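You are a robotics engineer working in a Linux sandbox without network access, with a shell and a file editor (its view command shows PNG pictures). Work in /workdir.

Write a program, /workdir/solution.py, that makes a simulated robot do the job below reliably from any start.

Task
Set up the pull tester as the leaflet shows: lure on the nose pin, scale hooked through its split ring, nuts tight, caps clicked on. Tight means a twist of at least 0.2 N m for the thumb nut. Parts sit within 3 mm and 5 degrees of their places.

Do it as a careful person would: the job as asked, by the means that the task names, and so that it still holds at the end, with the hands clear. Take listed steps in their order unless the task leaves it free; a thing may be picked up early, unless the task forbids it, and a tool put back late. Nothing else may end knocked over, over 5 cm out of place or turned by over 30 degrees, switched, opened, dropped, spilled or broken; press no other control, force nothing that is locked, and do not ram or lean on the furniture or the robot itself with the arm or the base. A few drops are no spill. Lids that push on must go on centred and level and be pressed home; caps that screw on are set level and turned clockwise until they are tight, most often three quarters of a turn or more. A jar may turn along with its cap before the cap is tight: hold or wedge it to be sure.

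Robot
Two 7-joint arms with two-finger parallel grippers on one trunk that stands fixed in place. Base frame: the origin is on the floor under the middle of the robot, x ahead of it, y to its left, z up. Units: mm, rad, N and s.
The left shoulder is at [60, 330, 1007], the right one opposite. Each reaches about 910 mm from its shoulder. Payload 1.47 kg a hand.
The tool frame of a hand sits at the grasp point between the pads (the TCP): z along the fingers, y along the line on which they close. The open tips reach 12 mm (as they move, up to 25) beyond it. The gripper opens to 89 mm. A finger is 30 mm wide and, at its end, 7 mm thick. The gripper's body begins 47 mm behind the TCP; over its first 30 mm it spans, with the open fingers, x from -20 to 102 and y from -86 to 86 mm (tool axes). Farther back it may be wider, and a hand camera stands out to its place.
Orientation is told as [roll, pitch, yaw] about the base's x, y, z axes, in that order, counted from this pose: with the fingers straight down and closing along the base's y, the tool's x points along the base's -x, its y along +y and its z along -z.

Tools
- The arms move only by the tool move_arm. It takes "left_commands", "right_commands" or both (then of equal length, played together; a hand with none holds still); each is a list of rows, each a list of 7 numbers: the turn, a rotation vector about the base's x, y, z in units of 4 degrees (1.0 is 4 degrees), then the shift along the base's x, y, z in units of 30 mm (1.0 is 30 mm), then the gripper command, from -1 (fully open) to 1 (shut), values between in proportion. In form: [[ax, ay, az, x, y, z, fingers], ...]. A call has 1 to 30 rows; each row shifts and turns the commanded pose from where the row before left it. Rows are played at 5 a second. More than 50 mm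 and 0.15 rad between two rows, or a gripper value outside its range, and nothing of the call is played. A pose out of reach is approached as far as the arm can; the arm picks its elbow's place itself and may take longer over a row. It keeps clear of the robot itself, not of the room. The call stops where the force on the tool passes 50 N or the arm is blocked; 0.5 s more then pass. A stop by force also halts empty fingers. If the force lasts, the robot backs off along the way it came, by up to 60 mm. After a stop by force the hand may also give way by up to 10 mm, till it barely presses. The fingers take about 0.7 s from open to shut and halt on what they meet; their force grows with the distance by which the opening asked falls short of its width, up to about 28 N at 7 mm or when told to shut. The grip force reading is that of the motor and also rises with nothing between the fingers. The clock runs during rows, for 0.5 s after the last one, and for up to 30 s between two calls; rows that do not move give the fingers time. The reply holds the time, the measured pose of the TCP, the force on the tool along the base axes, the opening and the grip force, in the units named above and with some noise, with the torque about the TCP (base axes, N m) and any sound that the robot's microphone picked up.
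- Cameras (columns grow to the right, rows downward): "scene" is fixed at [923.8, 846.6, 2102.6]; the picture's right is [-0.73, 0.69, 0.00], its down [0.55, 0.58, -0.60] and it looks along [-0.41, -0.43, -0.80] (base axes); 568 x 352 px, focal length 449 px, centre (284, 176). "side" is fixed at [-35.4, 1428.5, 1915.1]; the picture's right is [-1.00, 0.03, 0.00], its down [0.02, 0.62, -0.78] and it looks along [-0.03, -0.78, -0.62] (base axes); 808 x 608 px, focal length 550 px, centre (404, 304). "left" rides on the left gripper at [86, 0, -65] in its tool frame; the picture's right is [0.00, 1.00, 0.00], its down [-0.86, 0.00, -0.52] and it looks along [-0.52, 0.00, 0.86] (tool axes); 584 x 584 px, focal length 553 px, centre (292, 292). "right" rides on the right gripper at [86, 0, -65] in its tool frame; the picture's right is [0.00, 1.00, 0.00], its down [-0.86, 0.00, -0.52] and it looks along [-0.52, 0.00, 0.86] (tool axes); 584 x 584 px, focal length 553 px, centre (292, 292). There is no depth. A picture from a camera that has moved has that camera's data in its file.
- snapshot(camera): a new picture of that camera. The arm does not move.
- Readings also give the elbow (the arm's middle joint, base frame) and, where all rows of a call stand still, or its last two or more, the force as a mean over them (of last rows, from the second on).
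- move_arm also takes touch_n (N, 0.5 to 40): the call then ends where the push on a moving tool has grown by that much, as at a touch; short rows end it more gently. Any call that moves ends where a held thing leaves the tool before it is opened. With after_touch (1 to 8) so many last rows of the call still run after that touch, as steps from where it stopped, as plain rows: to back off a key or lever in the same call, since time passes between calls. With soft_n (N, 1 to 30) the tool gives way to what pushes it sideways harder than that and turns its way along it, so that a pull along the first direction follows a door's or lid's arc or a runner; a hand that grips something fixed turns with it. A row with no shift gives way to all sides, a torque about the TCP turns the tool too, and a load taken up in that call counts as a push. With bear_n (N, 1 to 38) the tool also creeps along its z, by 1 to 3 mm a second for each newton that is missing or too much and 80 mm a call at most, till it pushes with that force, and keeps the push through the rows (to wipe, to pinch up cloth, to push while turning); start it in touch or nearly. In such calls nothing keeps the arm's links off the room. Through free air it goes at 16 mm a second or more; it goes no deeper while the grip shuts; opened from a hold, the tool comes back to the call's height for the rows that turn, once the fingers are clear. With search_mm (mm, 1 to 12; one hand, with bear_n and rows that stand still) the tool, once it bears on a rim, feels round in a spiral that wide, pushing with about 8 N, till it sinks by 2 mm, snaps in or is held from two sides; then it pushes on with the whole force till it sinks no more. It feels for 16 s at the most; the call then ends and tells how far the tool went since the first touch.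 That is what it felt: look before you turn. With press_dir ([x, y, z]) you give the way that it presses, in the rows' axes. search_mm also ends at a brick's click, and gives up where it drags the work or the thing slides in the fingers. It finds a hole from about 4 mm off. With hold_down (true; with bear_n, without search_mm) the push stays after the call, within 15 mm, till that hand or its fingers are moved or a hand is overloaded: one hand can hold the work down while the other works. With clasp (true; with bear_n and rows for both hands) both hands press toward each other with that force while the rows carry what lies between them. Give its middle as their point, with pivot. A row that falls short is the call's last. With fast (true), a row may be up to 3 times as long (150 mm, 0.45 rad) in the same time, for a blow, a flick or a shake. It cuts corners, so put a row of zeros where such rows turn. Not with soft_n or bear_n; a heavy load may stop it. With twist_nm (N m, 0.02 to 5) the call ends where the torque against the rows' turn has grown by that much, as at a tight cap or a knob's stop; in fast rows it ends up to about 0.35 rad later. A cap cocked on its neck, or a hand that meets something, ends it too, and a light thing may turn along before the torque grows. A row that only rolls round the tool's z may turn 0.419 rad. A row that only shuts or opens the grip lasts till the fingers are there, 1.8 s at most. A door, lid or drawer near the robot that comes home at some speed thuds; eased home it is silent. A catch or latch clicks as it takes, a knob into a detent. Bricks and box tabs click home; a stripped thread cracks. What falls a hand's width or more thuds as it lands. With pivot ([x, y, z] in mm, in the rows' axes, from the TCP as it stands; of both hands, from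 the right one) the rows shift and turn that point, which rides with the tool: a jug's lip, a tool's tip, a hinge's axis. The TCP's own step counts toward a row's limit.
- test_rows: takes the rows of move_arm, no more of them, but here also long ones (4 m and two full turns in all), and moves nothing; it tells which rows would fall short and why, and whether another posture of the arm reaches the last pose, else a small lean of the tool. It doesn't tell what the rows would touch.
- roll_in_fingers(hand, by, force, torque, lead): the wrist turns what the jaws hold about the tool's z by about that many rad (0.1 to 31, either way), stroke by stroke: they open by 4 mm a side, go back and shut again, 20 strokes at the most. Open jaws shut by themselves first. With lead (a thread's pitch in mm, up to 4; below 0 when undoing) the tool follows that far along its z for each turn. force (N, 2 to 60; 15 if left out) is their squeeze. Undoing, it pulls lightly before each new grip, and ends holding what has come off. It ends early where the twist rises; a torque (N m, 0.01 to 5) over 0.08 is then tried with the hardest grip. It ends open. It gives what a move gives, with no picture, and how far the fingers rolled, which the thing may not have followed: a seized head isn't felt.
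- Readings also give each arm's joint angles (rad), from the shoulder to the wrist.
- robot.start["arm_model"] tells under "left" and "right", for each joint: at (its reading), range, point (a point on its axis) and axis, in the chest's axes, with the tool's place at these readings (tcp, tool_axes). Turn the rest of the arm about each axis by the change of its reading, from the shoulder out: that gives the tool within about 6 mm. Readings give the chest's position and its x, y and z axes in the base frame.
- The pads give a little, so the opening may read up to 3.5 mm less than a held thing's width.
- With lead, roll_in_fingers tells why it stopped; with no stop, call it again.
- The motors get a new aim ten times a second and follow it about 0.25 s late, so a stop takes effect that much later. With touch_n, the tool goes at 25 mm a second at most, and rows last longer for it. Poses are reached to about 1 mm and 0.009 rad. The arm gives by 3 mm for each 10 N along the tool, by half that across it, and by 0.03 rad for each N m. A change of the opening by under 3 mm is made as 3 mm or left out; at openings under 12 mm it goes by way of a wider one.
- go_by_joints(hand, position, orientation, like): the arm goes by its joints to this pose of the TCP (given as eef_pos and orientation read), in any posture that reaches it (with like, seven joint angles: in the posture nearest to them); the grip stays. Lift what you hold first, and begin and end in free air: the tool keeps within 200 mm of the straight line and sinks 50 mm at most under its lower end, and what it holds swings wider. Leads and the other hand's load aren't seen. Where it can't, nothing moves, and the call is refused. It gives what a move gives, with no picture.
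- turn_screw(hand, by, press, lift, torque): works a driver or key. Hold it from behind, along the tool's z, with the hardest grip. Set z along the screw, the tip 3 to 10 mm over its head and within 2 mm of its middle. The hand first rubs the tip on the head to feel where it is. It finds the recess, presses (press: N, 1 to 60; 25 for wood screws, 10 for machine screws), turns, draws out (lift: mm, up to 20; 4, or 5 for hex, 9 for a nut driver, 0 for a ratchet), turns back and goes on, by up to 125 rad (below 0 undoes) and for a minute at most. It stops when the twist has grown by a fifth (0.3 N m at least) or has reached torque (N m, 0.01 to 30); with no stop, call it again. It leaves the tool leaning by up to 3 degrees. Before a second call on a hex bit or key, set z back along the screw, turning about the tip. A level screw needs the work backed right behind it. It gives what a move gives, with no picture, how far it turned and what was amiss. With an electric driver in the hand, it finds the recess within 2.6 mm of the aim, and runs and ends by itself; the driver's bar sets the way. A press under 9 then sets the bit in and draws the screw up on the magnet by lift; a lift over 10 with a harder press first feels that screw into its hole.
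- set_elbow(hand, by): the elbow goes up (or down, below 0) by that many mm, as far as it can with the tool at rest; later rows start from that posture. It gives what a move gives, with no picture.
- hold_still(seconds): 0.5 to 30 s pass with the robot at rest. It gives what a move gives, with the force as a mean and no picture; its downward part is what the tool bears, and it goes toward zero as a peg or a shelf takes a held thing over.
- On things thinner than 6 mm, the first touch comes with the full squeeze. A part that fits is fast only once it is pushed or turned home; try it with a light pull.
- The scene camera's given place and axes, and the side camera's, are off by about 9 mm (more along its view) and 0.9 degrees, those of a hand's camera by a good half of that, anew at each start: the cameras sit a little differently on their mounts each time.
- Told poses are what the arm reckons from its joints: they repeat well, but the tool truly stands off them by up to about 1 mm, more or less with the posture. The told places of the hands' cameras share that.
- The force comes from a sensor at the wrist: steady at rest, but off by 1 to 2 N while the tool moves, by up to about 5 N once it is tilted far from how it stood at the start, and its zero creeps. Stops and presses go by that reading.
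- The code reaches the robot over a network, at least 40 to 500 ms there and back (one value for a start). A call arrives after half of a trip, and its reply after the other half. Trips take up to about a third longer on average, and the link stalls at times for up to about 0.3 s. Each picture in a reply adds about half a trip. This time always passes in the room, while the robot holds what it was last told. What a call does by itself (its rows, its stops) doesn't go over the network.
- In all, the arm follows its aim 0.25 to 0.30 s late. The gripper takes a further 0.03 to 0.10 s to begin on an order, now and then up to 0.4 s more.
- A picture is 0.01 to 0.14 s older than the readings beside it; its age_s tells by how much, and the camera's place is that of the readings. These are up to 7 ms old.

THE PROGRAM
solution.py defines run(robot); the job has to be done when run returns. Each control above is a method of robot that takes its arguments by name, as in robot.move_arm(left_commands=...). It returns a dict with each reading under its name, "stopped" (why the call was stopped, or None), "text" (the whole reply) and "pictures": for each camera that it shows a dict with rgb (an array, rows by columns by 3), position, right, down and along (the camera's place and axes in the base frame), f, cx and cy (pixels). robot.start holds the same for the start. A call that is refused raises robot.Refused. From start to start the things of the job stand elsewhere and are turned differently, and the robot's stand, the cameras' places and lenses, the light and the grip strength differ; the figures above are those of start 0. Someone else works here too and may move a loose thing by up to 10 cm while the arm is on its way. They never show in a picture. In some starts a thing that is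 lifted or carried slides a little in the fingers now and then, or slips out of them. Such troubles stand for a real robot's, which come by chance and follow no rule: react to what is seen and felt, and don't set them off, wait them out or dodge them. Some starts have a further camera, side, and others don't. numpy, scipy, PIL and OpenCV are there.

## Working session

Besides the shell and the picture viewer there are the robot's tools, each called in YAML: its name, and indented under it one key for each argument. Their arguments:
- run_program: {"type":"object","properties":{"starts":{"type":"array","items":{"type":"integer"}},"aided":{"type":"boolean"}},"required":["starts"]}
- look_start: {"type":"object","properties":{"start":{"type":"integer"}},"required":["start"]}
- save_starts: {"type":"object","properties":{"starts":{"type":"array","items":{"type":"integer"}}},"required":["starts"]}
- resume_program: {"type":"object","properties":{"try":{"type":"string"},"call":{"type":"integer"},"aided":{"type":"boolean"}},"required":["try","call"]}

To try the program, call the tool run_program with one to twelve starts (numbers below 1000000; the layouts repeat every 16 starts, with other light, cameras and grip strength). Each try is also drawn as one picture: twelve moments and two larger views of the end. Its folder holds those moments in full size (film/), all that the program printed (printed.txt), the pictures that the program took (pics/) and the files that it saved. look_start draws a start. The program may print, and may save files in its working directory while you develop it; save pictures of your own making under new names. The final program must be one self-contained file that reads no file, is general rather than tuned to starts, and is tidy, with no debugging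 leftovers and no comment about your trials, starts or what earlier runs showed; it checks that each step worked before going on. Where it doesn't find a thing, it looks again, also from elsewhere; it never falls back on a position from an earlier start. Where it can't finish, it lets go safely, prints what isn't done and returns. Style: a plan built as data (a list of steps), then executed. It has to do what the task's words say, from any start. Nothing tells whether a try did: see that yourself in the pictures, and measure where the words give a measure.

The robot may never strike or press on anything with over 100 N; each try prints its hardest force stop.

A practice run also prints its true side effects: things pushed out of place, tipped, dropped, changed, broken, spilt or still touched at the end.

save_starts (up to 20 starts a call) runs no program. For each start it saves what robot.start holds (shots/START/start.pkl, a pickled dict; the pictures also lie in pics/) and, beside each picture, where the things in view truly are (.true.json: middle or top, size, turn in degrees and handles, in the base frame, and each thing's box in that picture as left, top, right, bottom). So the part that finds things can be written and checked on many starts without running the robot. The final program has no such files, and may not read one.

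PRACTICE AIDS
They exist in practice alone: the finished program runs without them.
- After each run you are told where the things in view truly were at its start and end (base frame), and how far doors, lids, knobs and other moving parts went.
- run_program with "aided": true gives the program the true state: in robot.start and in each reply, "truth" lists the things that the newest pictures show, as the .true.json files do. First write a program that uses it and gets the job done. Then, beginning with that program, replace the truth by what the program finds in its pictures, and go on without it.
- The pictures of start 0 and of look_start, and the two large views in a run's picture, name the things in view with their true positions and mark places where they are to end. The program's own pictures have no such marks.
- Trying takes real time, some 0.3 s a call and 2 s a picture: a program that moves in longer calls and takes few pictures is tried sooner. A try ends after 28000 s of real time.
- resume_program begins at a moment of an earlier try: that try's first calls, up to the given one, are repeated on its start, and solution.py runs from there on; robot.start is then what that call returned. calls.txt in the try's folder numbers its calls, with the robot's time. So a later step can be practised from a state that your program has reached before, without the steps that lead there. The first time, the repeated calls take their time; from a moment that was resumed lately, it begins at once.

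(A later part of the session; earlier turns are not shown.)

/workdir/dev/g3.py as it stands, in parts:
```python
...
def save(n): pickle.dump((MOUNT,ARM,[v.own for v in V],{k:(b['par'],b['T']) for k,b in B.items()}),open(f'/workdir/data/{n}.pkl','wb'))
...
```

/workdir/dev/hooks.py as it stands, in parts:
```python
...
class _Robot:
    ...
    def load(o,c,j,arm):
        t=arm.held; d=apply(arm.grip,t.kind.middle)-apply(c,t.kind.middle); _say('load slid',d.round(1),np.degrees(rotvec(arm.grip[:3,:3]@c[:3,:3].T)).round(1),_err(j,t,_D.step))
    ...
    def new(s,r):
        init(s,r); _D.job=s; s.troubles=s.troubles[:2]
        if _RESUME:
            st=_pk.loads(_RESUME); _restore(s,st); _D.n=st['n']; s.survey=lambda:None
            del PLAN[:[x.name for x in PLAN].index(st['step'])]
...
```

View /workdir/data/end_026.png

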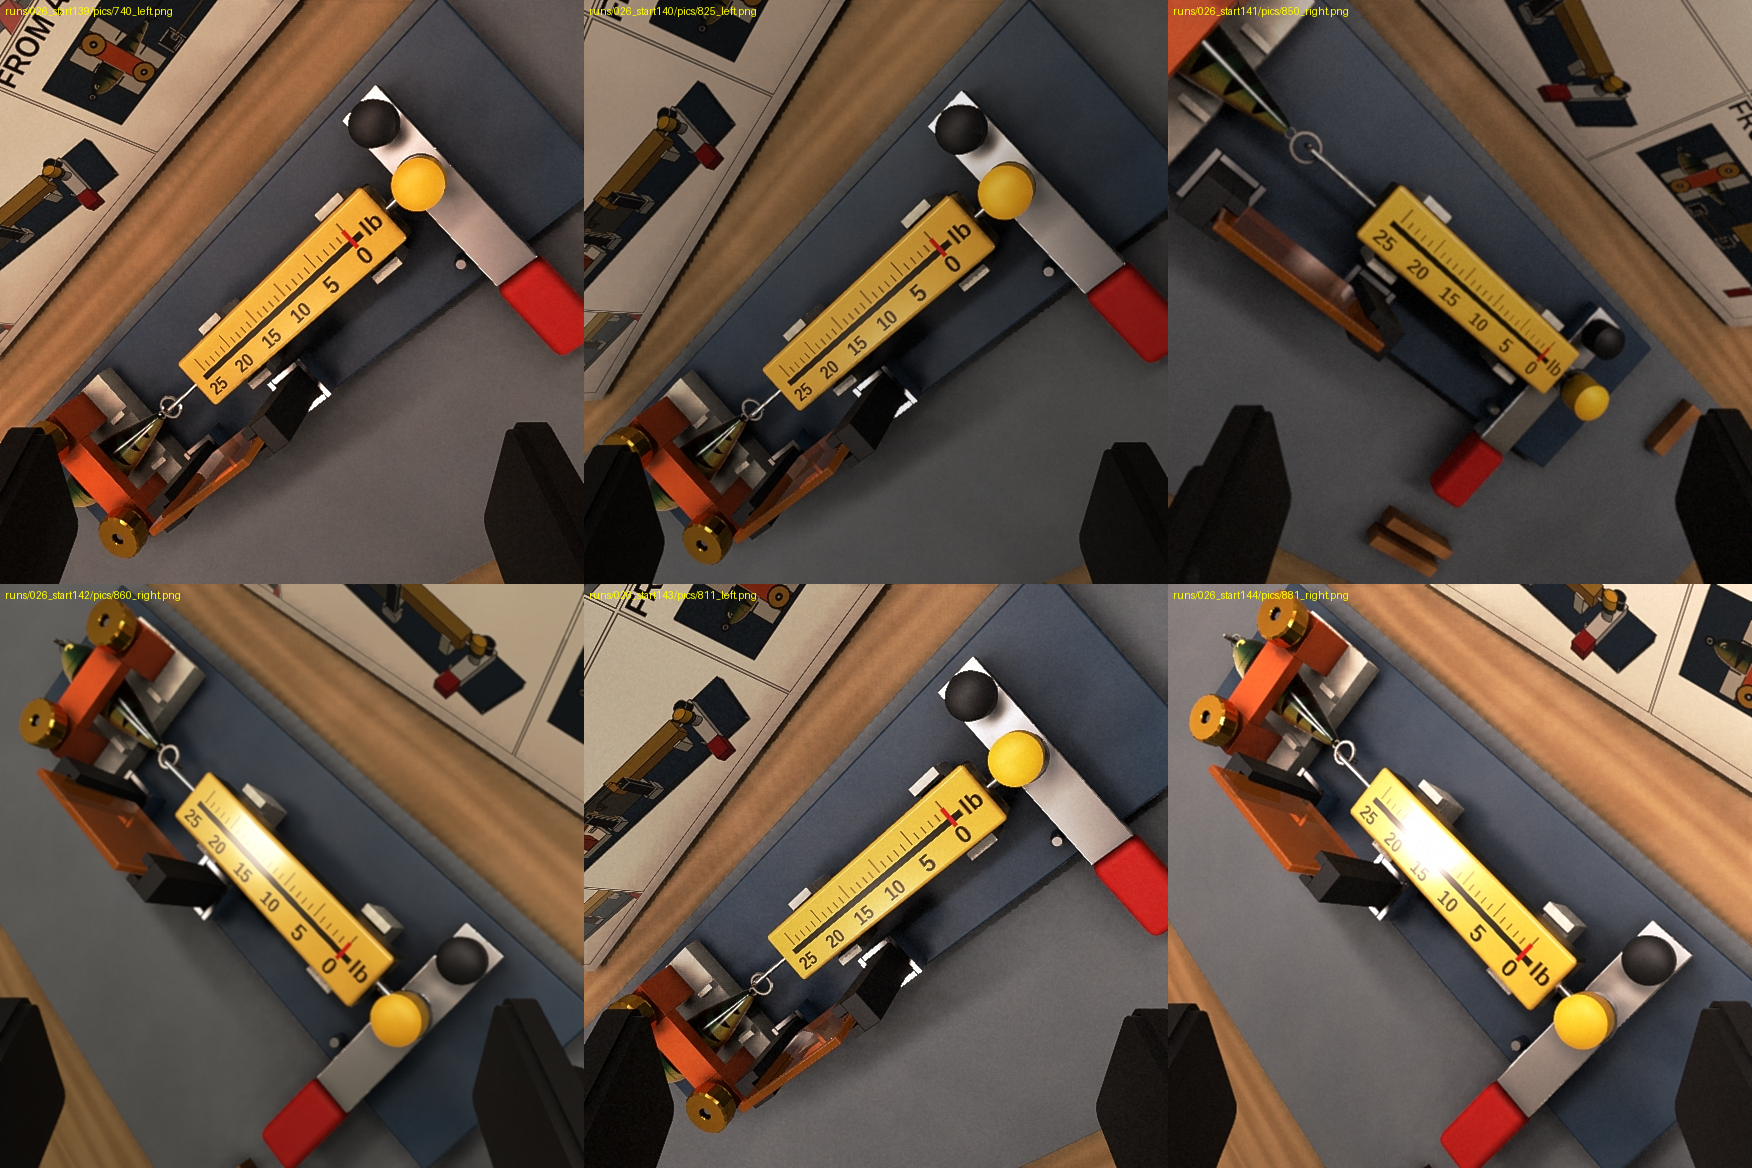

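```bash
cd /workdir; for s in 135 136 137 138; do echo "== $s"; cat runs/025_start$s/printed.txt; done; ls runs/026_start140 runs/026_start140/pics | head -30; ls start0 start0/pics; python3 - <<'E'
import json,glob
for f in sorted(glob.glob('start0/pics/*true*'))[:1]+sorted(glob.glob('shots/0/pics/*true*'))[:1]:
    print(f); print(json.dumps(json.load(open(f)))[:2500])
E
grep -n "def lure_shape" -A28 solution.py; grep -n "def cradle_shape" -A22 solution.py; grep -n "^LURE" -A6 solution.py
```

```text
== 135
cradle: the cradle is no longer where it was
The pull tester is set up.
== 136
The pull tester is set up.
== 137
scale: the scale is no longer where it was
The pull tester is set up.
== 138
scale: the scale slipped out of the fingers
peg cap: the peg cap slipped out of the fingers
The pull tester is set up.
runs/026_start140:
calls.txt
film
film.png
pics
printed.txt
solution.py

runs/026_start140/pics:
000_left.json
000_left.png
000_right.json
000_right.png
000_scene.json
000_scene.png
000_side.json
000_side.png
007_left.json
007_left.png
010_left.json
010_left.png
014_left.json
014_left.png
018_left.json
018_left.png
021_left.json
021_left.png
027_right.json
027_right.png
031_right.json
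start0:
pics

start0/pics:
000_left.json
000_left.png
000_right.json
000_right.png
000_scene.json
000_scene.png
000_side.json
000_side.png
shots/0/pics/000_left.true.json
{"time_s": 0.0, "things": [{"name": "lure cradle", "centre": [755.0, 275.0, 758.0], "size": [56.0, 88.0, 17.0], "yaw": -90.0, "tilt": 0, "foot_top_z": [750.0, 767.0], "box": [332, 464, 400, 538]}, {"name": "striped pike lure", "centre": [576.0, 291.0, 759.0], "size": [127.0, 28.0, 18.0], "yaw": -139.0, "tilt": 0, "foot_top_z": [750.0, 768.0], "box": [345, 293, 449, 398]}, {"name": "clamp bridge", "centre": [595.0, 165.0, 763.0], "size": [22.0, 86.0, 27.0], "yaw": 72.0, "tilt": 0, "foot_top_z": [750.0, 776.0], "box": [205, 317, 264, 428]}, {"name": "pull lever", "centre": [559.0, -9.0, 767.0], "size": [22.0, 137.0, 42.0], "yaw": -166.0, "tilt": 16, "foot_top_z": [740.0, 795.0], "box": [0, 300, 92, 350]}, {"name": "brass spring scale", "centre": [710.0, -352.0, 757.0], "size": [189.0, 28.0, 27.0], "yaw": -85.0, "tilt": 4, "foot_top_z": [737.0, 777.0]}, {"name": "grooved guard post", "centre": [625.0, -10.0, 780.0], "size": [16.0, 16.0, 60.0], "yaw": -90.0, "tilt": 0, "foot_top_z": [750.0, 810.0], "box": [0, 387, 34, 458]}, {"name": "grooved guard post", "centre": [675.0, -161.0, 780.0], "size": [16.0, 16.0, 60.0], "yaw": -85.0, "tilt": 0, "foot_top_z": [750.0, 810.0]}, {"name": "amber guard", "centre": [620.0, -155.0, 781.0], "size": [69.0, 4.0, 62.0], "yaw": -90.0, "tilt": 0, "foot_top_z": [750.0, 812.0]}, {"name": "thumb nut", "centre": [663.0, 309.0, 757.0], "size": [26.0, 25.0, 14.0], "yaw": -102.0, "tilt": 0, "foot_top_z": [750.0, 764.0], "box": [395, 417, 428, 447]}, {"name": "thumb nut", "centre": [739.0, 356.0, 747.0], "size": [26.0, 25.0, 14.0], "yaw": 77.0, "tilt": 0, "foot_top_z": [740.0, 754.0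], "box": [437, 470, 467, 497]}, {"name": "pivot cap", "centre": [609.0, -390.0, 748.0], "size": [19.0, 19.0, 16.0], "yaw": 109.0, "tilt": 0, "foot_top_z": [740.0, 756.0]}, {"name": "peg cap", "centre": [585.0, -317.0, 758.0], "size": [19.0, 19.0, 16.0], "yaw": 163.0, "tilt": 0, "foot_top_z": [750.0, 766.0]}]}
340:def lure_shape():
341-    profile = [(-47, 2.6), (-38, 5.0), (-26, 7.6), (-12, 10.8), (2, 12.8), (16, 13.8), (26, 13.4), (36, 11.9),
342-               (44, 9.9), (50, 6.2), (53, 2.8), (54.5, 0.5)]
343-    s = Shape().lathe((0, 0, 0), profile, 'belly', axes=[0.66 * EZ, EX, EY], rims=())
344-    s.paint(lambda p: p[0] > -1, 'back')
345-    return s.ring((0, 58.5, 0), 4.15, 1.05).ring((0, -56.25, 0), 5.8, 1.2).done()
346-
347-
348-def bridge_shape():
349-    s = Shape().box((-43, 43), (-10.9, 10.9), (18.3, 26.2), 'orange')
350-    for i in SIDES:
351-        s.box((21.2 * i, 43 * i), (-10.9, 10.9), (0, 18.3), 'orange')
352-        s.hole((STUD_X * i, 0, 26.2), 3.4).hole((STUD_X * i, 0, 0), 3.4, up=-1)
353-    return s.done()
354-
355-
356-def nut_shape():
357-    s = Shape(1.5).lathe((0, 0, 0), [(0, 7.4), (3.5, 7.4)], 'brass', weight=0.5)
358-    s.lathe((0, 0, 0), [(3.5, 12.65), (4.5, 12.85), (13, 12.85), (14, 11.9)], 'brass')
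359-    return s.hole((0, 0, 14), 3.4).hole((0, 0, 0), 3.4, up=-1).done()
360-
361-
362-def lever_shape():
363-    s = Shape().box((-84.8, 12), (-9.85, 9.85), (0, 11.8), 'steel')
364-    s.box((-124.7, -84.8), (-10.8, 10.8), (0, 15.3), 'red', bevel=2.5)
365-    s.lathe((PEG_X, 0, 0), [(11.8, 7.45), (24, 7.45)], 'steel').lathe((PEG_X, 0, 0), [(24, 3.35), (42, 3.35)], 'steel')
366-    return s.hole((0, 0, 11.8), 4.47).done()
367-
368-
331:def cradle_shape():
332-    s = Shape().box((-44, 44), (-28, 28), (0, 12), 'white')
333-    for i in SIDES:
334-        s.hole((STUD_X * i, 0, 12), 3.3).hole((STUD_X * i, 0, 0), 3.3, up=-1)
335-        for j in SIDES:
336-            s.box((16 * i, 19 * i), (16 * j, 28 * j), (12, 17), 'white')
337-    return s.done()
338-
339-
340-def lure_shape():
341-    profile = [(-47, 2.6), (-38, 5.0), (-26, 7.6), (-12, 10.8), (2, 12.8), (16, 13.8), (26, 13.4), (36, 11.9),
342-               (44, 9.9), (50, 6.2), (53, 2.8), (54.5, 0.5)]
343-    s = Shape().lathe((0, 0, 0), profile, 'belly', axes=[0.66 * EZ, EX, EY], rims=())
344-    s.paint(lambda p: p[0] > -1, 'back')
345-    return s.ring((0, 58.5, 0), 4.15, 1.05).ring((0, -56.25, 0), 5.8, 1.2).done()
346-
347-
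348-def bridge_shape():
349-    s = Shape().box((-43, 43), (-10.9, 10.9), (18.3, 26.2), 'orange')
350-    for i in SIDES:
351-        s.box((21.2 * i, 43 * i), (-10.9, 10.9), (0, 18.3), 'orange')
352-        s.hole((STUD_X * i, 0, 26.2), 3.4).hole((STUD_X * i, 0, 0), 3.4, up=-1)
353-    return s.done()
445:LURE = Kind('lure', lure_shape(), (0, 12, 0), (EZ, -EZ), [(EX, 27.6, (0, 13, 0), (0, 10, 3))],
446-            twins=FLIPS[1:2], rolls=[(0, 1.25 * i * EX) for i in SIDES])
447-BRIDGE = Kind('bridge', bridge_shape(), (0, 0, 14), (EZ, EY, EX, -EZ),
448-              [(EY, 21.8, (0, 0, 22.2), (20, 0, 4))]
449-              + [(EY, 21.8, (32 * i, 0, 16), (11, 0, 10)) for i in SIDES]
450-              + [(EZ, 26.2, (32 * i, 0, 13.1), (11, 11, 0)) for i in SIDES], spins=2, twins=FLIPS[:1])
451-NUT = Kind('thumb nut', nut_shape(), (0, 0, 8.9), ANY_WAY, [(EY, 25.5, (0, 0, 8.9), (1.5, 0, 4.5))],
```

```bash
cd /workdir; sed -n 1705,2202p solution.py
```

```text
SEARCH_ORDER = (CRADLE, SCALE, LEVER, BRIDGE, LURE, GUARD, POST, NUT, PEG_CAP, PIVOT_CAP)
SWEEPS = [np.array(shift, float) for shift in ((0, 0, 0), (-50, 70, -30), (30, -70, -60))]
TRIES = 25


class Job:
    def __init__(self, robot):
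        readings = dict(robot.start)
        self.arms = [Arm(robot, name, readings) for name in ('left', 'right')]
        self.troubles = (Setback, robot.Refused, ValueError, cv2.error)     # the last two: a picture made no sense
        self.room, self.parts = None, {}
        self.fitted = set()         # the steps that have been seen done
        self.bed_lost = False       # whether a view has not shown the bed where it was taken to be
        self.unseen = []            # the kinds of part that the last sweep did not find
        self.random = np.random.default_rng(0)

    # -- looking

    def ground(self, without=None):
        return Ground(self.room.table, self.room.without(without)) if self.room else Ground(TABLE_HEIGHT, [])

    def use(self, arm):
        for other in self.arms:
            if other is not arm:
                other.park(self.ground())
        return arm

    def view_from(self, arm, T):
        if arm.opening < WIDEST:
            arm.fingers(WIDEST)
        self.use(arm).travel(T, self.ground())
        return arm.look()

    def sweep(self, shift):
        """Pictures of the whole table from above."""
        views = []
        for arm in self.arms:
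            for x, y in ((620, 490), (700, 350), (620, 210), (700, 70), (560, 60)):
                eye = np.array([x, y * arm.side, TABLE_HEIGHT + 450]) + shift
                T = facing(eye, eye + (15, 0.1 * eye[1], -450), EX)
                if np.isfinite(arm.strain(T)):
                    views.append(self.view_from(arm, T))
        return views

    def close_views(self, target, distance, count, taken=(), arms=None, rolled=0.0, without=None):
        views, grounds = list(taken), (self.ground(), self.ground(without))
        face = without.T[:3, 0] if without and without.kind.sheet else EZ
        for _ in range(count):
            arm, T = choose_view(arms or self.arms, target, distance, *grounds, views, rolled, face)
            views.append(self.view_from(arm, T))
        return views

    def survey(self):
        """Finds board, bed and leaflet, learns how the hands' cameras sit, and finds the parts."""
        views = []
        for shift in SWEEPS:
            views += self.sweep(shift)
            found = find_board(views)
            if found is not None:
                break
        else:
            raise Setback('the board is not to be seen')
        board, bed = Thing(BOARD, found), Thing(BED, found @ pose(BED_ON_BOARD))
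        calibrate(views, [board, bed], ROUGH[:2], 1)
        for arm in self.arms:
            arm.lens.grey = board_grey([view for view in views if view.lens is arm.lens], board, bed)
        self.room = Room(board, bed)
        self.room.add_leaflet(views)
        close = []
        for arm in self.arms[::-1]:
            close += self.close_views(apply(bed.T, (0, 70 * arm.side, 5)), 245, 4, arms=[arm], rolled=3)
        calibrate(views + close, [board, bed], ROUGH + FINE, 6)
        self.room.level()
        colour_odds.cache_clear()
        self.room.chart_table(views)
        self.gather(views)

    def missing(self):
        kinds = [step.kind for step in STEPS.values()]
        for thing in self.room.things:
            if thing.kind in kinds:
                kinds.remove(thing.kind)
        return sorted(kinds, key=SEARCH_ORDER.index)

    def gather(self, views, middle=WORKSPACE[0], half=WORKSPACE[1], phantoms=()):
        """Adds the missing parts that these views show, but none where a phantom was taken for one."""
        for kind in self.missing():
            thing = Search(kind, views, self.room, self.room.things + list(phantoms)).find(middle, half)
            if thing:
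                self.room.things.append(thing)

    def fit_bed(self, views, T):
        """Fits the bed from this pose on; tells how much of its edges the views then bear out, and how much is due."""
        room = self.room
        room.move_bed(shifted(T, (room.table + BOARD_THICKNESS + BED_THICKNESS - T[2, 3]) * EZ))
        for _ in range(8):
            before = room.bed.T
            fit(views, {room.bed: [0.8, 0.8, 0.1, 1e-4, 1e-4, 0.005]}, room.things, ROUGH + FINE)
            room.move_bed(room.bed.T)
            if norm(offset(before, room.bed.T) * (1, 1, 1, 0, 0, 150)) < 1:
                break
        return support(views, room.bed, room.things)

    def refit_bed(self, views):
        """Follows the bed, which stands loose, and the parts on it."""
        bed, start = self.room.bed, self.room.bed.T
        if np.mean([view.inside(view.project(apply(bed.T, bed.shape.skin))).mean() for view in views]) < 0.1:
            return
        borne, due = self.fit_bed(views, start)
        if borne < 0.47 * due - 4:      # it may have caught on the wrong edges
            fits = [(borne + 0.06 * due, due, bed.T)]
            fits += [(*self.fit_bed(views, shifted(start, 5 * way)), bed.T) for way in (EX, -EX, EY, -EY)]
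            borne, due, best = max(fits, key=lambda found: found[0] / (found[1] + 15))
            self.room.move_bed(best)
            self.bed_lost |= borne < 0.43 * due - 12

    def find_bed(self, but):
        """Seeks the bed anew, round the place where it was, and also the loose parts but one."""
        views, room = self.sweep(SWEEPS[0]), self.room
        starts = shifted(room.bed.T, [(x, y, 0) for x, y in itertools.product((-60, 0, 60), repeat=2)])
        found = Search(BED, views, room, [room.board]).climb(starts, 20, 0.1, 0, 12)[0]
        room.move_bed(found)
        self.refit_bed(views)
        self.bed_lost = False
        for other in room.loose(but):
            self.recheck(other, views)
        self.gather(views)

    def refit(self, thing, views, middle, half):
        """Brings a part's pose up to date, and tells whether the views show it."""
        level = math.inf if thing.home is None else thing.home[2, 3] + 1
        search = Search(thing.kind, views, self.room, self.room.without(thing), level)
        places = [self.place(STEPS[name], thing.T) for name, part in self.parts.items() if part is thing]
        known = [thing.T] + [T for T in places if norm(apply(T, thing.kind.middle) - thing.middle) < 35]
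        found = search.find(middle, half, [T for T in known if search.weigh(T)[2] > 0.3])
        if found:
            thing.T, thing.views = found.T, views
        return bool(found)

    def inspect(self, thing):
        """Looks closely at a part and at what lies round it; a part that is no longer there is forgotten."""
        middle, distance = thing.middle, max(205, 2.5 * norm(thing.shape.hull - thing.kind.middle).max())
        views = self.close_views(middle, distance, 2, without=thing)
        self.refit_bed(views)
        if self.bed_lost:
            self.find_bed(thing)
        if not self.refit(thing, views, middle, (50, 50)):
            views = self.close_views(middle, 330, 1, views, without=thing)
            if not self.refit(thing, views, middle, (150, 150)):
                self.room.things.remove(thing)
            return False
        for other in self.room.loose(thing):
            if norm(other.middle - middle) < 130 + other.shape.radius:
                self.recheck(other, views)
        self.gather(views, middle, (170, 170))
        return norm(thing.middle - middle) < 45

    def recheck(self, thing, views):
        """Forgets a part if these views show its spot, and not the part."""
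        search = Search(thing.kind, views, self.room, self.room.without(thing))
        if search.weigh(thing.T)[2] > 0.7:
            again = search.sharpen(thing.T, ROUGH + FINE, thing.kind.leaning(thing.T) < 0.04)
            if not search.likely(again):
                self.room.things.remove(thing)
            elif not thing.views:
                thing.T = again.T

    def locate(self, step):
        """The part for this step, seen closely just now."""
        sweeps, phantoms = SWEEPS[1:] + SWEEPS, []
        for _ in range(12):
            if self.parts.get(step.name) not in self.room.things:
                goal = apply(self.room.bed.T, step.place[:3, 3])
                self.parts[step.name] = min((thing for thing in self.room.loose() if thing.kind is step.kind),
                                            key=lambda thing: norm(thing.middle - goal), default=None)
            thing = self.parts[step.name]
            if sweeps and (not thing or any(kind not in self.unseen for kind in self.missing())):
                self.gather(self.sweep(sweeps.pop(0)), phantoms=phantoms[1:])
                self.unseen = self.missing()
            elif thing and self.inspect(thing):
                return thing
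            elif thing and thing not in self.room.things:
                phantoms.append(thing)
        raise Impasse(f'the {step.kind.name} is not to be found')

    def check_load(self, arm):
        """Sees how the part sits in the fingers, and returns that view."""
        view, thing = arm.look(), arm.held
        thing.T = view.tool @ arm.grip
        thing.T = find_in_hand(view, thing, self.room.without(thing))
        arm.grip = inv(view.tool) @ thing.T
        thing.T = arm.T @ arm.grip
        return view

    # -- places

    def place(self, step, T=None):
        """Where the part is to end; of its turns that are all the same, the one nearest to T."""
        goal = self.room.bed.T @ step.place
        if step.mates:
            meant = np.array([apply(self.room.bed.T @ STEPS[name].place, point) for name, point in step.mates])
            actual = np.array([apply(self.parts[name].T, point) for name, point in step.mates])
            if len(meant) > 1:
                goal = turned(goal, swing(meant[1] - meant[0], actual[1] - actual[0]) * EZ, goal[:3, 3])
            goal = shifted(goal, (actual - meant).mean(0) * (1, 1, 0))
        if T is None:
            return goal
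        if step.kind.round:
            D = inv(goal) @ T
            return goal @ pose(R=rot(math.atan2(D[1, 0] - D[0, 1], D[0, 0] + D[1, 1]) * EZ))
        return max(goal @ step.kind.spins, key=lambda spun: (spun * T)[:3, :3].sum())

    def sits(self, thing, step, proud=0.0, slack=1.0, aside=0.0):
        """Whether the part is in its place, or at most so many mm above it and beside it."""
        goal, centre = self.place(step, thing.T), (thing.shape.hull.max(0) + thing.shape.hull.min(0)) / 2
        shift = apply(thing.T, centre) - apply(goal, centre)
        turn = offset(goal, thing.T)[3:] * ((1, 0.4, 1) if thing.kind is LURE else 1)
        return (norm(shift[:2]) < 2.3 * slack + aside and -4 < shift[2] < proud + 1.5 * slack
                and norm(turn) < 0.07 * slack)

    # -- handling

    def rise(self, arm):
        clear = shifted(arm.T, 25 * (EZ if arm.held else approach(arm.T)))
        arm.move((clear, STEADY), (arm.above(clear, self.room.table), QUICK / 2))

    def descend(self, arm, T, height):
        """Goes over a pose of the tool and down to this height above it, or as far as open fingers have room."""
        hover, ground = arm.raised(T, height), self.ground(arm.held)
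        if not arm.held:
            hover = arm.raised(hover, max(0, 8 - ground.gap(apply(hover, np.vstack(hand_points(0, WIDEST))), 6)))
        self.use(arm).travel(arm.above(hover, self.room.table), ground)
        arm.move((hover, QUICK), touch_n=6)

    def pick(self, thing, carry):
        arm, thing.T = carry.arm, carry.start
        relative = inv(carry.start) @ carry.tool
        tips = apply(carry.tool, hand_outline(carry.width, carry.width)[:16])[:, 2].min()
        self.descend(arm, shifted(carry.tool, 20 * approach(carry.tool)),
                     max(apply(thing.T, thing.shape.hull)[:, 2].max() - tips, 10))
        view = arm.look()
        if not confirm(thing, view, self.room):
            raise Setback(f'the {thing.kind.name} is no longer where it was')
        tool = thing.T @ relative
        if np.ptp(apply(thing.T, thing.shape.hull)[:, 2]) < 5:
            tool = shifted(tool, -EZ)       # so that the fingertips brush the ground as they shut
        arm.fingers(carry.width + 2 * SLACK)
        arm.follow([(shifted(tool, 20 * approach(tool)), STEADY), (shifted(tool, 4 * approach(tool)), STEADY),
                    (tool, SLOW)], touch_n=5)
        if norm(arm.T[:3, 3] - tool[:3, 3]) > 2.5:
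            raise Miss(f'the fingers did not get round the {thing.kind.name}')
        arm.fingers(0)
        if not -4 < arm.read('gripper_width') - carry.width < 2.5:
            arm.fingers(carry.width + 2 * SLACK)
            raise Miss(f'the fingers did not close on the {thing.kind.name}')
        slid = offset(np.eye(4), inv(arm.T) @ thing.T @ carry.grasp) * (1, 0, 1, 0, 1, 0)
        arm.held, arm.grip = thing, stepped(np.eye(4), slid) @ inv(carry.grasp)

    def let_go(self, arm, width):
        arm.held = None
        arm.fingers(width + 2 * SLACK)

    def set_down(self, arm, T):
        self.descend(arm, T @ inv(arm.grip), 20)
        self.check_load(arm)
        tool = T @ inv(arm.grip)
        legs = [(shifted(tool, height * EZ), pace) for height, pace in ((15, STEADY), (4, STEADY), (-3, SLOW))]
        if not (arm.follow(legs, touch_n=3) or arm.follow([(shifted(tool, -14 * EZ), SLOW)], touch_n=3)):
            self.room.bare &= norm(self.room.grid.points(T[2, 3]) - T[:3, 3]) > 40
            raise Setback(f'nothing is there to bear the {arm.held.kind.name}')
        if arm.T[2, 3] > tool[2, 3] + 6:
            raise Setback(f'something lies where the {arm.held.kind.name} was to be set down')

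    def insert(self, arm, step, place, tool, side):
        """Takes the held part down to this place. Where it comes to bear on a rim, the hand feels for the way in."""
        way = step.way(side)
        arm.follow([(place @ T @ inv(place) @ tool, pace) for T, pace in way], touch_n=4)
        if step.feel and arm.T[2, 3] > tool[2, 3] + step.entry - (4 if step.rest else 7):
            arm.stay(3, bear_n=8, search_mm=4, press_dir=[0, 0, -1])
            found = (arm.held.T - place)[:3, 3]
            home = shifted(tool, found * (1, 1, 0) + way[-1][0][:3, 3])
            arm.follow([(shifted(tool, found), SLOW), (home, SLOW)], touch_n=4)
        arm.stay()

    def seat(self, arm, step, end):
        thing = arm.held
        self.descend(arm, end @ inv(arm.grip), step.entry + 8)
        for attempt in range(4):
            self.refit_bed([self.check_load(arm)])
            if self.bed_lost:
                raise Setback('the bed is no longer where it was')
            aside = 0.5 * attempt * self.random.normal(size=3) * (1, 1, 0)
            place, tool = (shifted(T, aside) for T in (self.place(step), self.place(step, thing.T) @ inv(arm.grip)))
            far_off = norm(arm.T[:2, 3] - tool[:2, 3]) > 5
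            arm.move((shifted(tool, (step.entry + 5) * EZ), STEADY), touch_n=6)
            if far_off:
                continue
            self.insert(arm, step, place, tool, (-1) ** attempt)
            self.refit_bed([self.check_load(arm)])
            if arm.snapped or self.sits(thing, step, step.rest + step.glide, 1.4, 4 * step.feel):
                if step.clicks and not arm.snapped:
                    arm.follow([(shifted(arm.T, -14 * EZ), SLOW)], touch_n=20)
                return
            arm.move((shifted(arm.T, (tool[2, 3] + step.entry + 8 - arm.T[2, 3]) * EZ), STEADY))
        self.bed_lost = True
        raise Setback(f'the {step.name} does not go into its place')

    def station(self, thing, step):
        return Station(self.arms, step.kind, self.place(step), self.ground(thing), step.entry + 8)

    def plan(self, thing, goals, centred, doubt, focuses=()):
        """A carry toward one of the goals; the more doubt there is, the more it may differ from the last one."""
        grasps = Grasps(thing.kind)
        return plan_carry(self.arms, thing, goals, self.room, norm(grasps.spot[:, :2]) / 12 * centred,
                          doubt * self.random.random((len(self.arms), len(grasps.T))),
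                          [focus + doubt * self.random.normal(size=2) * (15, 50) for focus in focuses])

    def carry(self, thing, carry, step=None):
        """Picks the part up, and seats it as the step says or else sets it down."""
        arm, arm.snapped = carry.arm, False
        try:
            self.pick(thing, carry)
            self.rise(arm)
            if step:
                self.seat(arm, step, carry.end)
            else:
                self.set_down(arm, carry.end)
        except self.troubles:
            self.put_back(arm, carry.start)
            raise
        finally:
            self.let_go(arm, carry.width)
            self.rise(arm)
            thing.caught = bool(step) and step.clicks and arm.snapped

    def bring(self, thing, step, doubt):
        """Carries the part to its place, or to the next stopover on the way there."""
        carry = self.plan(thing, [self.station(thing, step)], step.feel, doubt, FOCUSES)
        self.carry(thing, carry, step if carry.last else None)

    def obstacle(self, thing, step):
        """The loose part, if there is one, that leaves no room at this one's place for it or for the hand."""
        there = Thing(step.kind, self.place(step))
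        cloud, distance = apply(there.T, there.shape.cloud), lambda other: norm(other.middle - there.middle)
        near = sorted((other for other in self.room.loose(thing) if distance(other) < 200), key=distance)
        under = [other for other in near if Ground(self.room.table, [other]).gap(cloud, 3) < 1]
        if under or near and np.isinf(self.station(thing, step).costs.min()):
            return (under or near)[0]
        return None

    def put_aside(self, thing, step, doubt):
        """Carries a part that is in the way of this step to an empty spot."""
        ground = Ground(self.room.table, self.room.things + [Thing(step.kind, self.place(step))])
        ways = [way for focus in FOCUSES[2:] for way in stopovers(self.arms, thing.kind, self.room, ground, focus)]
        if not ways:
            raise Miss(f'there is no empty spot for the {thing.kind.name}')
        self.carry(thing, self.plan(thing, [put for put, get, _ in ways if put is get], False, doubt))

    def put_back(self, arm, T):
        """Sets down what the hand holds where it came from, or failing that, on what is under it."""
        try:
            if arm.held:
                self.rise(arm)
                self.set_down(arm, T)
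        except self.troubles:
            if arm.held:
                arm.follow([(shifted(arm.T, (self.room.table - arm.T[2, 3]) * EZ), STEADY)], touch_n=4)

    def slide(self, thing, step, doubt):
        """Puts a fitted part that has shifted back in its place, without lifting it."""
        carry = self.plan(thing, [self.station(thing, step)], step.feel, doubt)
        arm = carry.arm
        try:
            self.pick(thing, carry)
            tool = self.place(step, thing.T) @ inv(arm.grip)
            arm.follow([(shifted(tool, (arm.T[2, 3] - tool[2, 3]) * EZ), SLOW)], touch_n=4)
        finally:
            self.let_go(arm, carry.width)
            self.rise(arm)

    def shove(self, thing):
        """Moves a part that can't be gripped where it lies out into the open, unless it turns out to lie elsewhere."""
        views = self.sweep(SWEEPS[self.random.integers(len(SWEEPS))])
        rival = Search(thing.kind, views, self.room, self.room.without(thing)).find(*WORKSPACE, [thing.T])
        if rival and rival.borne > 0.55 and norm(rival.middle - thing.middle) > 40:
            thing.T = rival.T
            return
        arm, (first, last), drags = choose_shove(self.arms, thing, self.room, self.random)
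        self.descend(arm, first, 45)
        try:
            arm.fingers(0)
            arm.follow([(shifted(first, 4 * EZ), STEADY), (shifted(first, -5 * drags * EZ), SLOW)], touch_n=4)
            last = shifted(last, (arm.T[2, 3] - first[2, 3]) * EZ)
            if drags:
                arm.follow([(arm.T, SLOW)] * 4 + [(last, 2 * SLOW)], bear_n=5, press_dir=[0, 0, -1])
            else:
                arm.follow([(last, STEADY)], touch_n=5)
        finally:
            self.rise(arm)

    def screw(self, nut, step):
        """Turns the nut down till it resists or should be down, pulls it tight, and measures the twist it bears."""
        place = self.place(step)
        twister = Twister(self.arms, place, self.ground(nut))
        arm, turned_by = twister.arm, 0
        due = (nut.T[2, 3] - place[2, 3] + 1) / PITCH * 2 * PI
        self.descend(arm, twister.tool(0), 35)
        try:
            arm.fingers(twister.width + 2 * SLACK)
            arm.move((twister.tool(0), STEADY), touch_n=6)
            nut.caught = True
            while turned_by < (step.thread / PITCH + 4) * 2 * PI:
                angle, resisted = twister.stroke(twister.span, TIGHT)
                turned_by += max(angle, 1.5)
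                if resisted or turned_by > due:
                    twister.stroke(1.6, 2 * TIGHT)
                    if twister.test() > TIGHT:
                        nut.fast = True
                        return
                    due = turned_by + 2 * PI
            raise Setback(f'the {step.name} does not get tight')
        finally:
            self.let_go(arm, twister.width)
            self.rise(arm)

    def press(self, cap, step):
        """Pushes a cap home with the ends of the shut fingers. One that takes two pushes silently was home before."""
        top = apply(cap.T, cap.shape.hull[:, 2].max() * EZ)
        cost, arm, (tool,) = rate_pushes(self.arms, top[None], [self.ground(cap)])
        if np.isinf(cost):
            raise Setback(f'no hand can press the {step.name}')
        self.descend(arm, tool, 20)
        try:
            arm.snapped = False
            arm.fingers(0)
            arm.follow([(shifted(tool, 4 * EZ), STEADY), (shifted(tool, -6 * EZ), SLOW)], touch_n=4)
            arm.stay(12, bear_n=26, press_dir=[0, 0, -1])
        finally:
            self.rise(arm)
        cap.caught, cap.fast = True, arm.snapped or cap.caught

    def carry_out(self, step):
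        """Looks at the step's part and does the next thing that it needs, till a look shows that it needs nothing."""
        doubt, misses, shaken = 0, 0, False
        for _ in range(TRIES):
            try:
                thing = self.locate(step)
                if norm(thing.middle - apply(self.place(step), step.kind.middle)) > 15:
                    thing.home, thing.caught, thing.fast = None, False, False
                if thing.caught or self.sits(thing, step, step.rest):
                    if thing.fast or not step.rest:
                        thing.home = inv(self.room.bed.T) @ thing.T
                        self.fitted.add(step.name)
                        return
                    (self.press if step.clicks else self.screw)(thing, step)
                elif step.name in self.fitted and self.sits(thing, step, slack=6):
                    self.slide(thing, step, doubt)
                elif shaken and step.onto:
                    for name in step.onto:
                        self.carry_out(STEPS[name])
                else:
                    thing.home, obstacle = None, self.obstacle(thing, step)
                    if obstacle and not self.inspect(obstacle):
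                        continue
                    if misses == 2:
                        self.shove(obstacle or thing)
                    elif obstacle:
                        self.put_aside(obstacle, step, doubt)
                    else:
                        self.bring(thing, step, doubt)
                misses, shaken = 0, False
            except self.troubles as trouble:
                print(f'{step.name}: {trouble}')
                doubt = min(doubt + (not isinstance(trouble, Slip)), 3)
                misses = misses + 1 if isinstance(trouble, Miss) else 0
                shaken = not misses
        raise Impasse(f'the {step.name} could not be fitted')

    def finish(self):
        """Takes the hands away."""
        for arm in self.arms:
            try:
                arm.park(self.ground())
            except self.troubles as trouble:
                print(f'The {arm.name} hand is not parked: {trouble}')


def run(robot):
    job, left = Job(robot), list(PLAN)
    try:
        job.survey()
        while left:
            job.carry_out(left[0])
            left.pop(0)
    except (Impasse, *job.troubles) as reason:
        print(f'Stopped: {reason}.')
    job.finish()
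    print('Not done: ' + ', '.join(step.name for step in left) if left else 'The pull tester is set up.')
```

```bash
cd /workdir; python3 - <<'E'
import json,glob,numpy as np
from PIL import Image, ImageDraw
d='runs/026_start140/pics/'
P=np.array([756,246,785.])
out=[]
for f in sorted(glob.glob(d+'*.json')):
    if 'scene' in f or 'side' in f: continue
    j=json.load(open(f))
    c=j.get('camera',j)
    try:
        p=np.array(c['position']); r,dn,a=[np.array(c[k]) for k in ('right','down','along')]
    except Exception as e:
        print(j); break
    v=P-p; z=v@a
    if z<=0: continue
    u=c['cx']+c['f']*(v@r)/z; w=c['cy']+c['f']*(v@dn)/z
    if 120<u<460 and 120<w<460 and z<300: out.append((f,int(u),int(w),int(z),round(float(a[2]),2)))
for o in out: print(o)
E
ls dev; ls data | head -50
```

```text
('runs/026_start140/pics/064_left.json', 215, 345, 246, -0.9)
('runs/026_start140/pics/068_left.json', 251, 234, 212, -0.9)
('runs/026_start140/pics/072_left.json', 373, 261, 222, -0.76)
('runs/026_start140/pics/076_left.json', 333, 373, 246, -0.76)
('runs/026_start140/pics/101_left.json', 304, 372, 163, -0.93)
('runs/026_start140/pics/113_left.json', 294, 304, 191, -0.9)
('runs/026_start140/pics/116_left.json', 303, 317, 194, -0.9)
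('runs/026_start140/pics/140_left.json', 292, 439, 147, -0.85)
('runs/026_start140/pics/151_left.json', 289, 320, 210, -0.9)
('runs/026_start140/pics/154_left.json', 323, 294, 200, -0.9)
('runs/026_start140/pics/176_left.json', 303, 312, 178, -0.93)
('runs/026_start140/pics/180_left.json', 307, 378, 138, -0.94)
('runs/026_start140/pics/187_left.json', 298, 285, 211, -0.9)
('runs/026_start140/pics/190_left.json', 304, 279, 209, -0.9)
('runs/026_start140/pics/211_left.json', 348, 127, 120, -0.63)
('runs/026_start140/pics/216_left.json', 354, 168, 112, -0.63)
('runs/026_start140/pics/222_left.json', 389, 258, 226, -0.9)
('runs/026_start140/pics/225_left.json', 326, 364, 236, -0.9)
('runs/026_start140/pics/349_left.json', 329, 349, 240, -0.9)
('runs/026_start140/pics/352_left.json', 223, 330, 237, -0.9)
('runs/026_start140/pics/372_left.json', 176, 280, 154, -0.86)
('runs/026_start140/pics/376_left.json', 167, 308, 143, -0.86)
('runs/026_start140/pics/383_left.json', 216, 247, 232, -0.9)
('runs/026_start140/pics/386_left.json', 217, 234, 228, -0.9)
('runs/026_start140/pics/455_left.json', 345, 266, 243, -0.9)
('runs/026_start140/pics/459_left.json', 374, 263, 233, -0.9)
('runs/026_start140/pics/735_left.json', 390, 164, 194, -0.9)
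('runs/026_start140/pics/738_left.json', 207, 208, 233, -0.9)
base.py
bed2.py
bed_set.py
build.py
clean.py
col_set.py
ed.py
exp_nut.py
fit0.py
g1.py
g2.py
g3.py
g4.py
g5.py
g6.py
g7.py
ga_set.py
gr.py
hand_set.py
hooks.py
hs2.py
k0.py
mc.py
meas.py
mk.py
mont.py
off.py
ov.py
p1.py
p2.py
rc_set.py
refit_set.py
rp.py
sol.py
t1.py
t2.py
t3.py
t4.py
t5.py
t6.py
t7.py
t8.py
t9.py
tw_set.py
v1.py
v2.py
x
col.pkl
end_026.png
g1.pkl
g3.pkl
g4.pkl
g7.pkl
geo5.pkl
mech5.pkl
mech8.pkl
sol_023.py
sol_024.py
sol_025.py
src_013
src_014
src_015
src_016
src_018
src_020
src_021
src_022
src_023
src_024
src_025
src_pre14
sv
```

```bash
cd /workdir; python3 - <<'E'
from PIL import Image, ImageDraw
fs=['151','154','187','190','349','352','383','386','738']
M=Image.new('RGB',(3*584,3*584))
for i,s in enumerate(fs):
    f=f'runs/026_start140/pics/{s}_left.png'
    im=Image.open(f).convert('RGB'); ImageDraw.Draw(im).text((5,5),f,fill=(255,255,0))
    M.paste(im,((i%3)*584,(i//3)*584))
M.save('data/lure_140.png')
E
cat dev/rp.py | head -60; cat dev/mk.py | head -60
```

```text
"""offline replay helpers"""
from off import *
import sol,mk,glob
exec(open('/workdir/dev/hooks.py').read().split('def _event')[0])
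class Run:
    def __init__(s,run,upto=10**9):
        if isinstance(run,int): run=os.path.basename(glob.glob('/workdir/runs/%03d_*'%run)[0])
        s.V={}; s.E=[]
        for e in mk.events(run):
            if e['what']=='view':
                s.V[e['n']]=e
                if e['n']>upto: break
            else: s.E.append(e)
        if 'tool' not in next(iter(s.V.values())):
            for k,l in zip(('left','right'),s.E[-1]['state']['lens']):
                b=np.array(l[3]); W=[s.V[n] for n in sorted(s.V) if s.V[n]['arm']==k]
                R=np.array([np.stack([w['pic'][x] for x in('right','down','along')],1)@CAMERA[:3,:3].T for w in W])
                A=np.concatenate([R,np.tile(np.eye(3),(len(R),1,1))],2); x=np.linalg.lstsq(A[:len(b)].reshape(-1,6),b.ravel(),rcond=None)[0]
                for w,r,a in zip(W,R,A): u,_,vt=np.linalg.svd(r); w['tool']=pose(w['pic']['position']-r@CAMERA[:3,3]-a@x,u@vt)
    def ev(s,what,n,i=0): return [e for e in s.E if e['what']==what and e['state']['n']==n][i]
    def job(s,e):
        class R: Refused=KeyError; start={'chest position':np.array([0,0,1006.9])}
        j=Job(R); _restore(j,e['state']); _D.truth=e['truth']; s.j=j; return j
    def view(s,n,j=None):
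        e=s.V[n]; j=j or s.j; rgb=cv2.imdecode(e['png'],1)
        v=View(dict(e['pic'],rgb=rgb),j.arms[e['arm']=='right'].lens,e['tool'],e['w']); v.rgb=rgb; v.n=n; v.truth=e['truth']; return v
    def load(s,what,n,i=0):
        e=s.ev(what,n,i); j=s.job(e); V=[s.view(k) for k in e.get('views',[])]
        return e,j,V,(j.room.things[e['thing']] if 'thing' in e else None)
cmp=_cmp; D=_D; NAMES=_NAMES; KINDS=_KINDS
def show(ims,f='/tmp/o.png',cols=3):
    while len(ims)%cols and len(ims)>cols: ims=ims+[ims[0]*0]
    cv2.imwrite(f,np.vstack([np.hstack(ims[i:i+cols]) for i in range(0,len(ims),cols)]))
def recal(run,upto=10**9):
    """run with the current calibration; returns r, redo"""
    import t9
    r=Run(run,upto); f='/tmp/cal_%s.pkl'%run
    if not os.path.exists(f):
        j,_,_=t9.survey(r,False); pickle.dump(([a.lens for a in j.arms],j.room.table),open(f,'wb'))
    lens,table=pickle.load(open(f,'rb'))
    def redo(what,n,i=0):
        e=r.ev(what,n,i); j=r.job(e)
        for a,l in zip(j.arms,lens): a.lens=l
        j.room.bed.T[2,3]=table+24; j.room.board.T[2,3]=table+10; j.room.table=table
        V=[r.view(k) for k in e['views']]; j.refit_bed(V); D.truth=list({(t['name'],tuple(t['centre'])):t for v in V for t in v.truth}.values())
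        return e,j,V,j.room.things[e['thing']]
    return r,redo
"""mk.py [final | RUN STEP]: writes solution.py"""
import os,sys,pickle; sys.path.insert(0,'/workdir/dev'); import build
def events(run):
    f=open(f'/workdir/runs/{run}/events.pkl','rb')
    while True:
        try: yield pickle.load(f)
        except Exception: return
if __name__=='__main__':
    src=build.src
    if sys.argv[1:]!=['final']: src+=open('/workdir/dev/hooks.py').read()
    src+=os.environ.get('X','')+'\n' if os.environ.get('X') else ''
    if len(sys.argv)>2:
        e=[e for e in events(sys.argv[1]) if (e['what']=='step' and e['step']==sys.argv[2] if len(sys.argv)<4 else e['what']!='view' and e['state']['n']==int(sys.argv[3]))][-(len(sys.argv)>3)]; st=dict(e['state'],step=sys.argv[2])
        src+='_RESUME=%r\n'%pickle.dumps(st); print('resume at call',st['n'])
    open('/workdir/solution.py','w').write(src); compile(src,'solution.py','exec')
```

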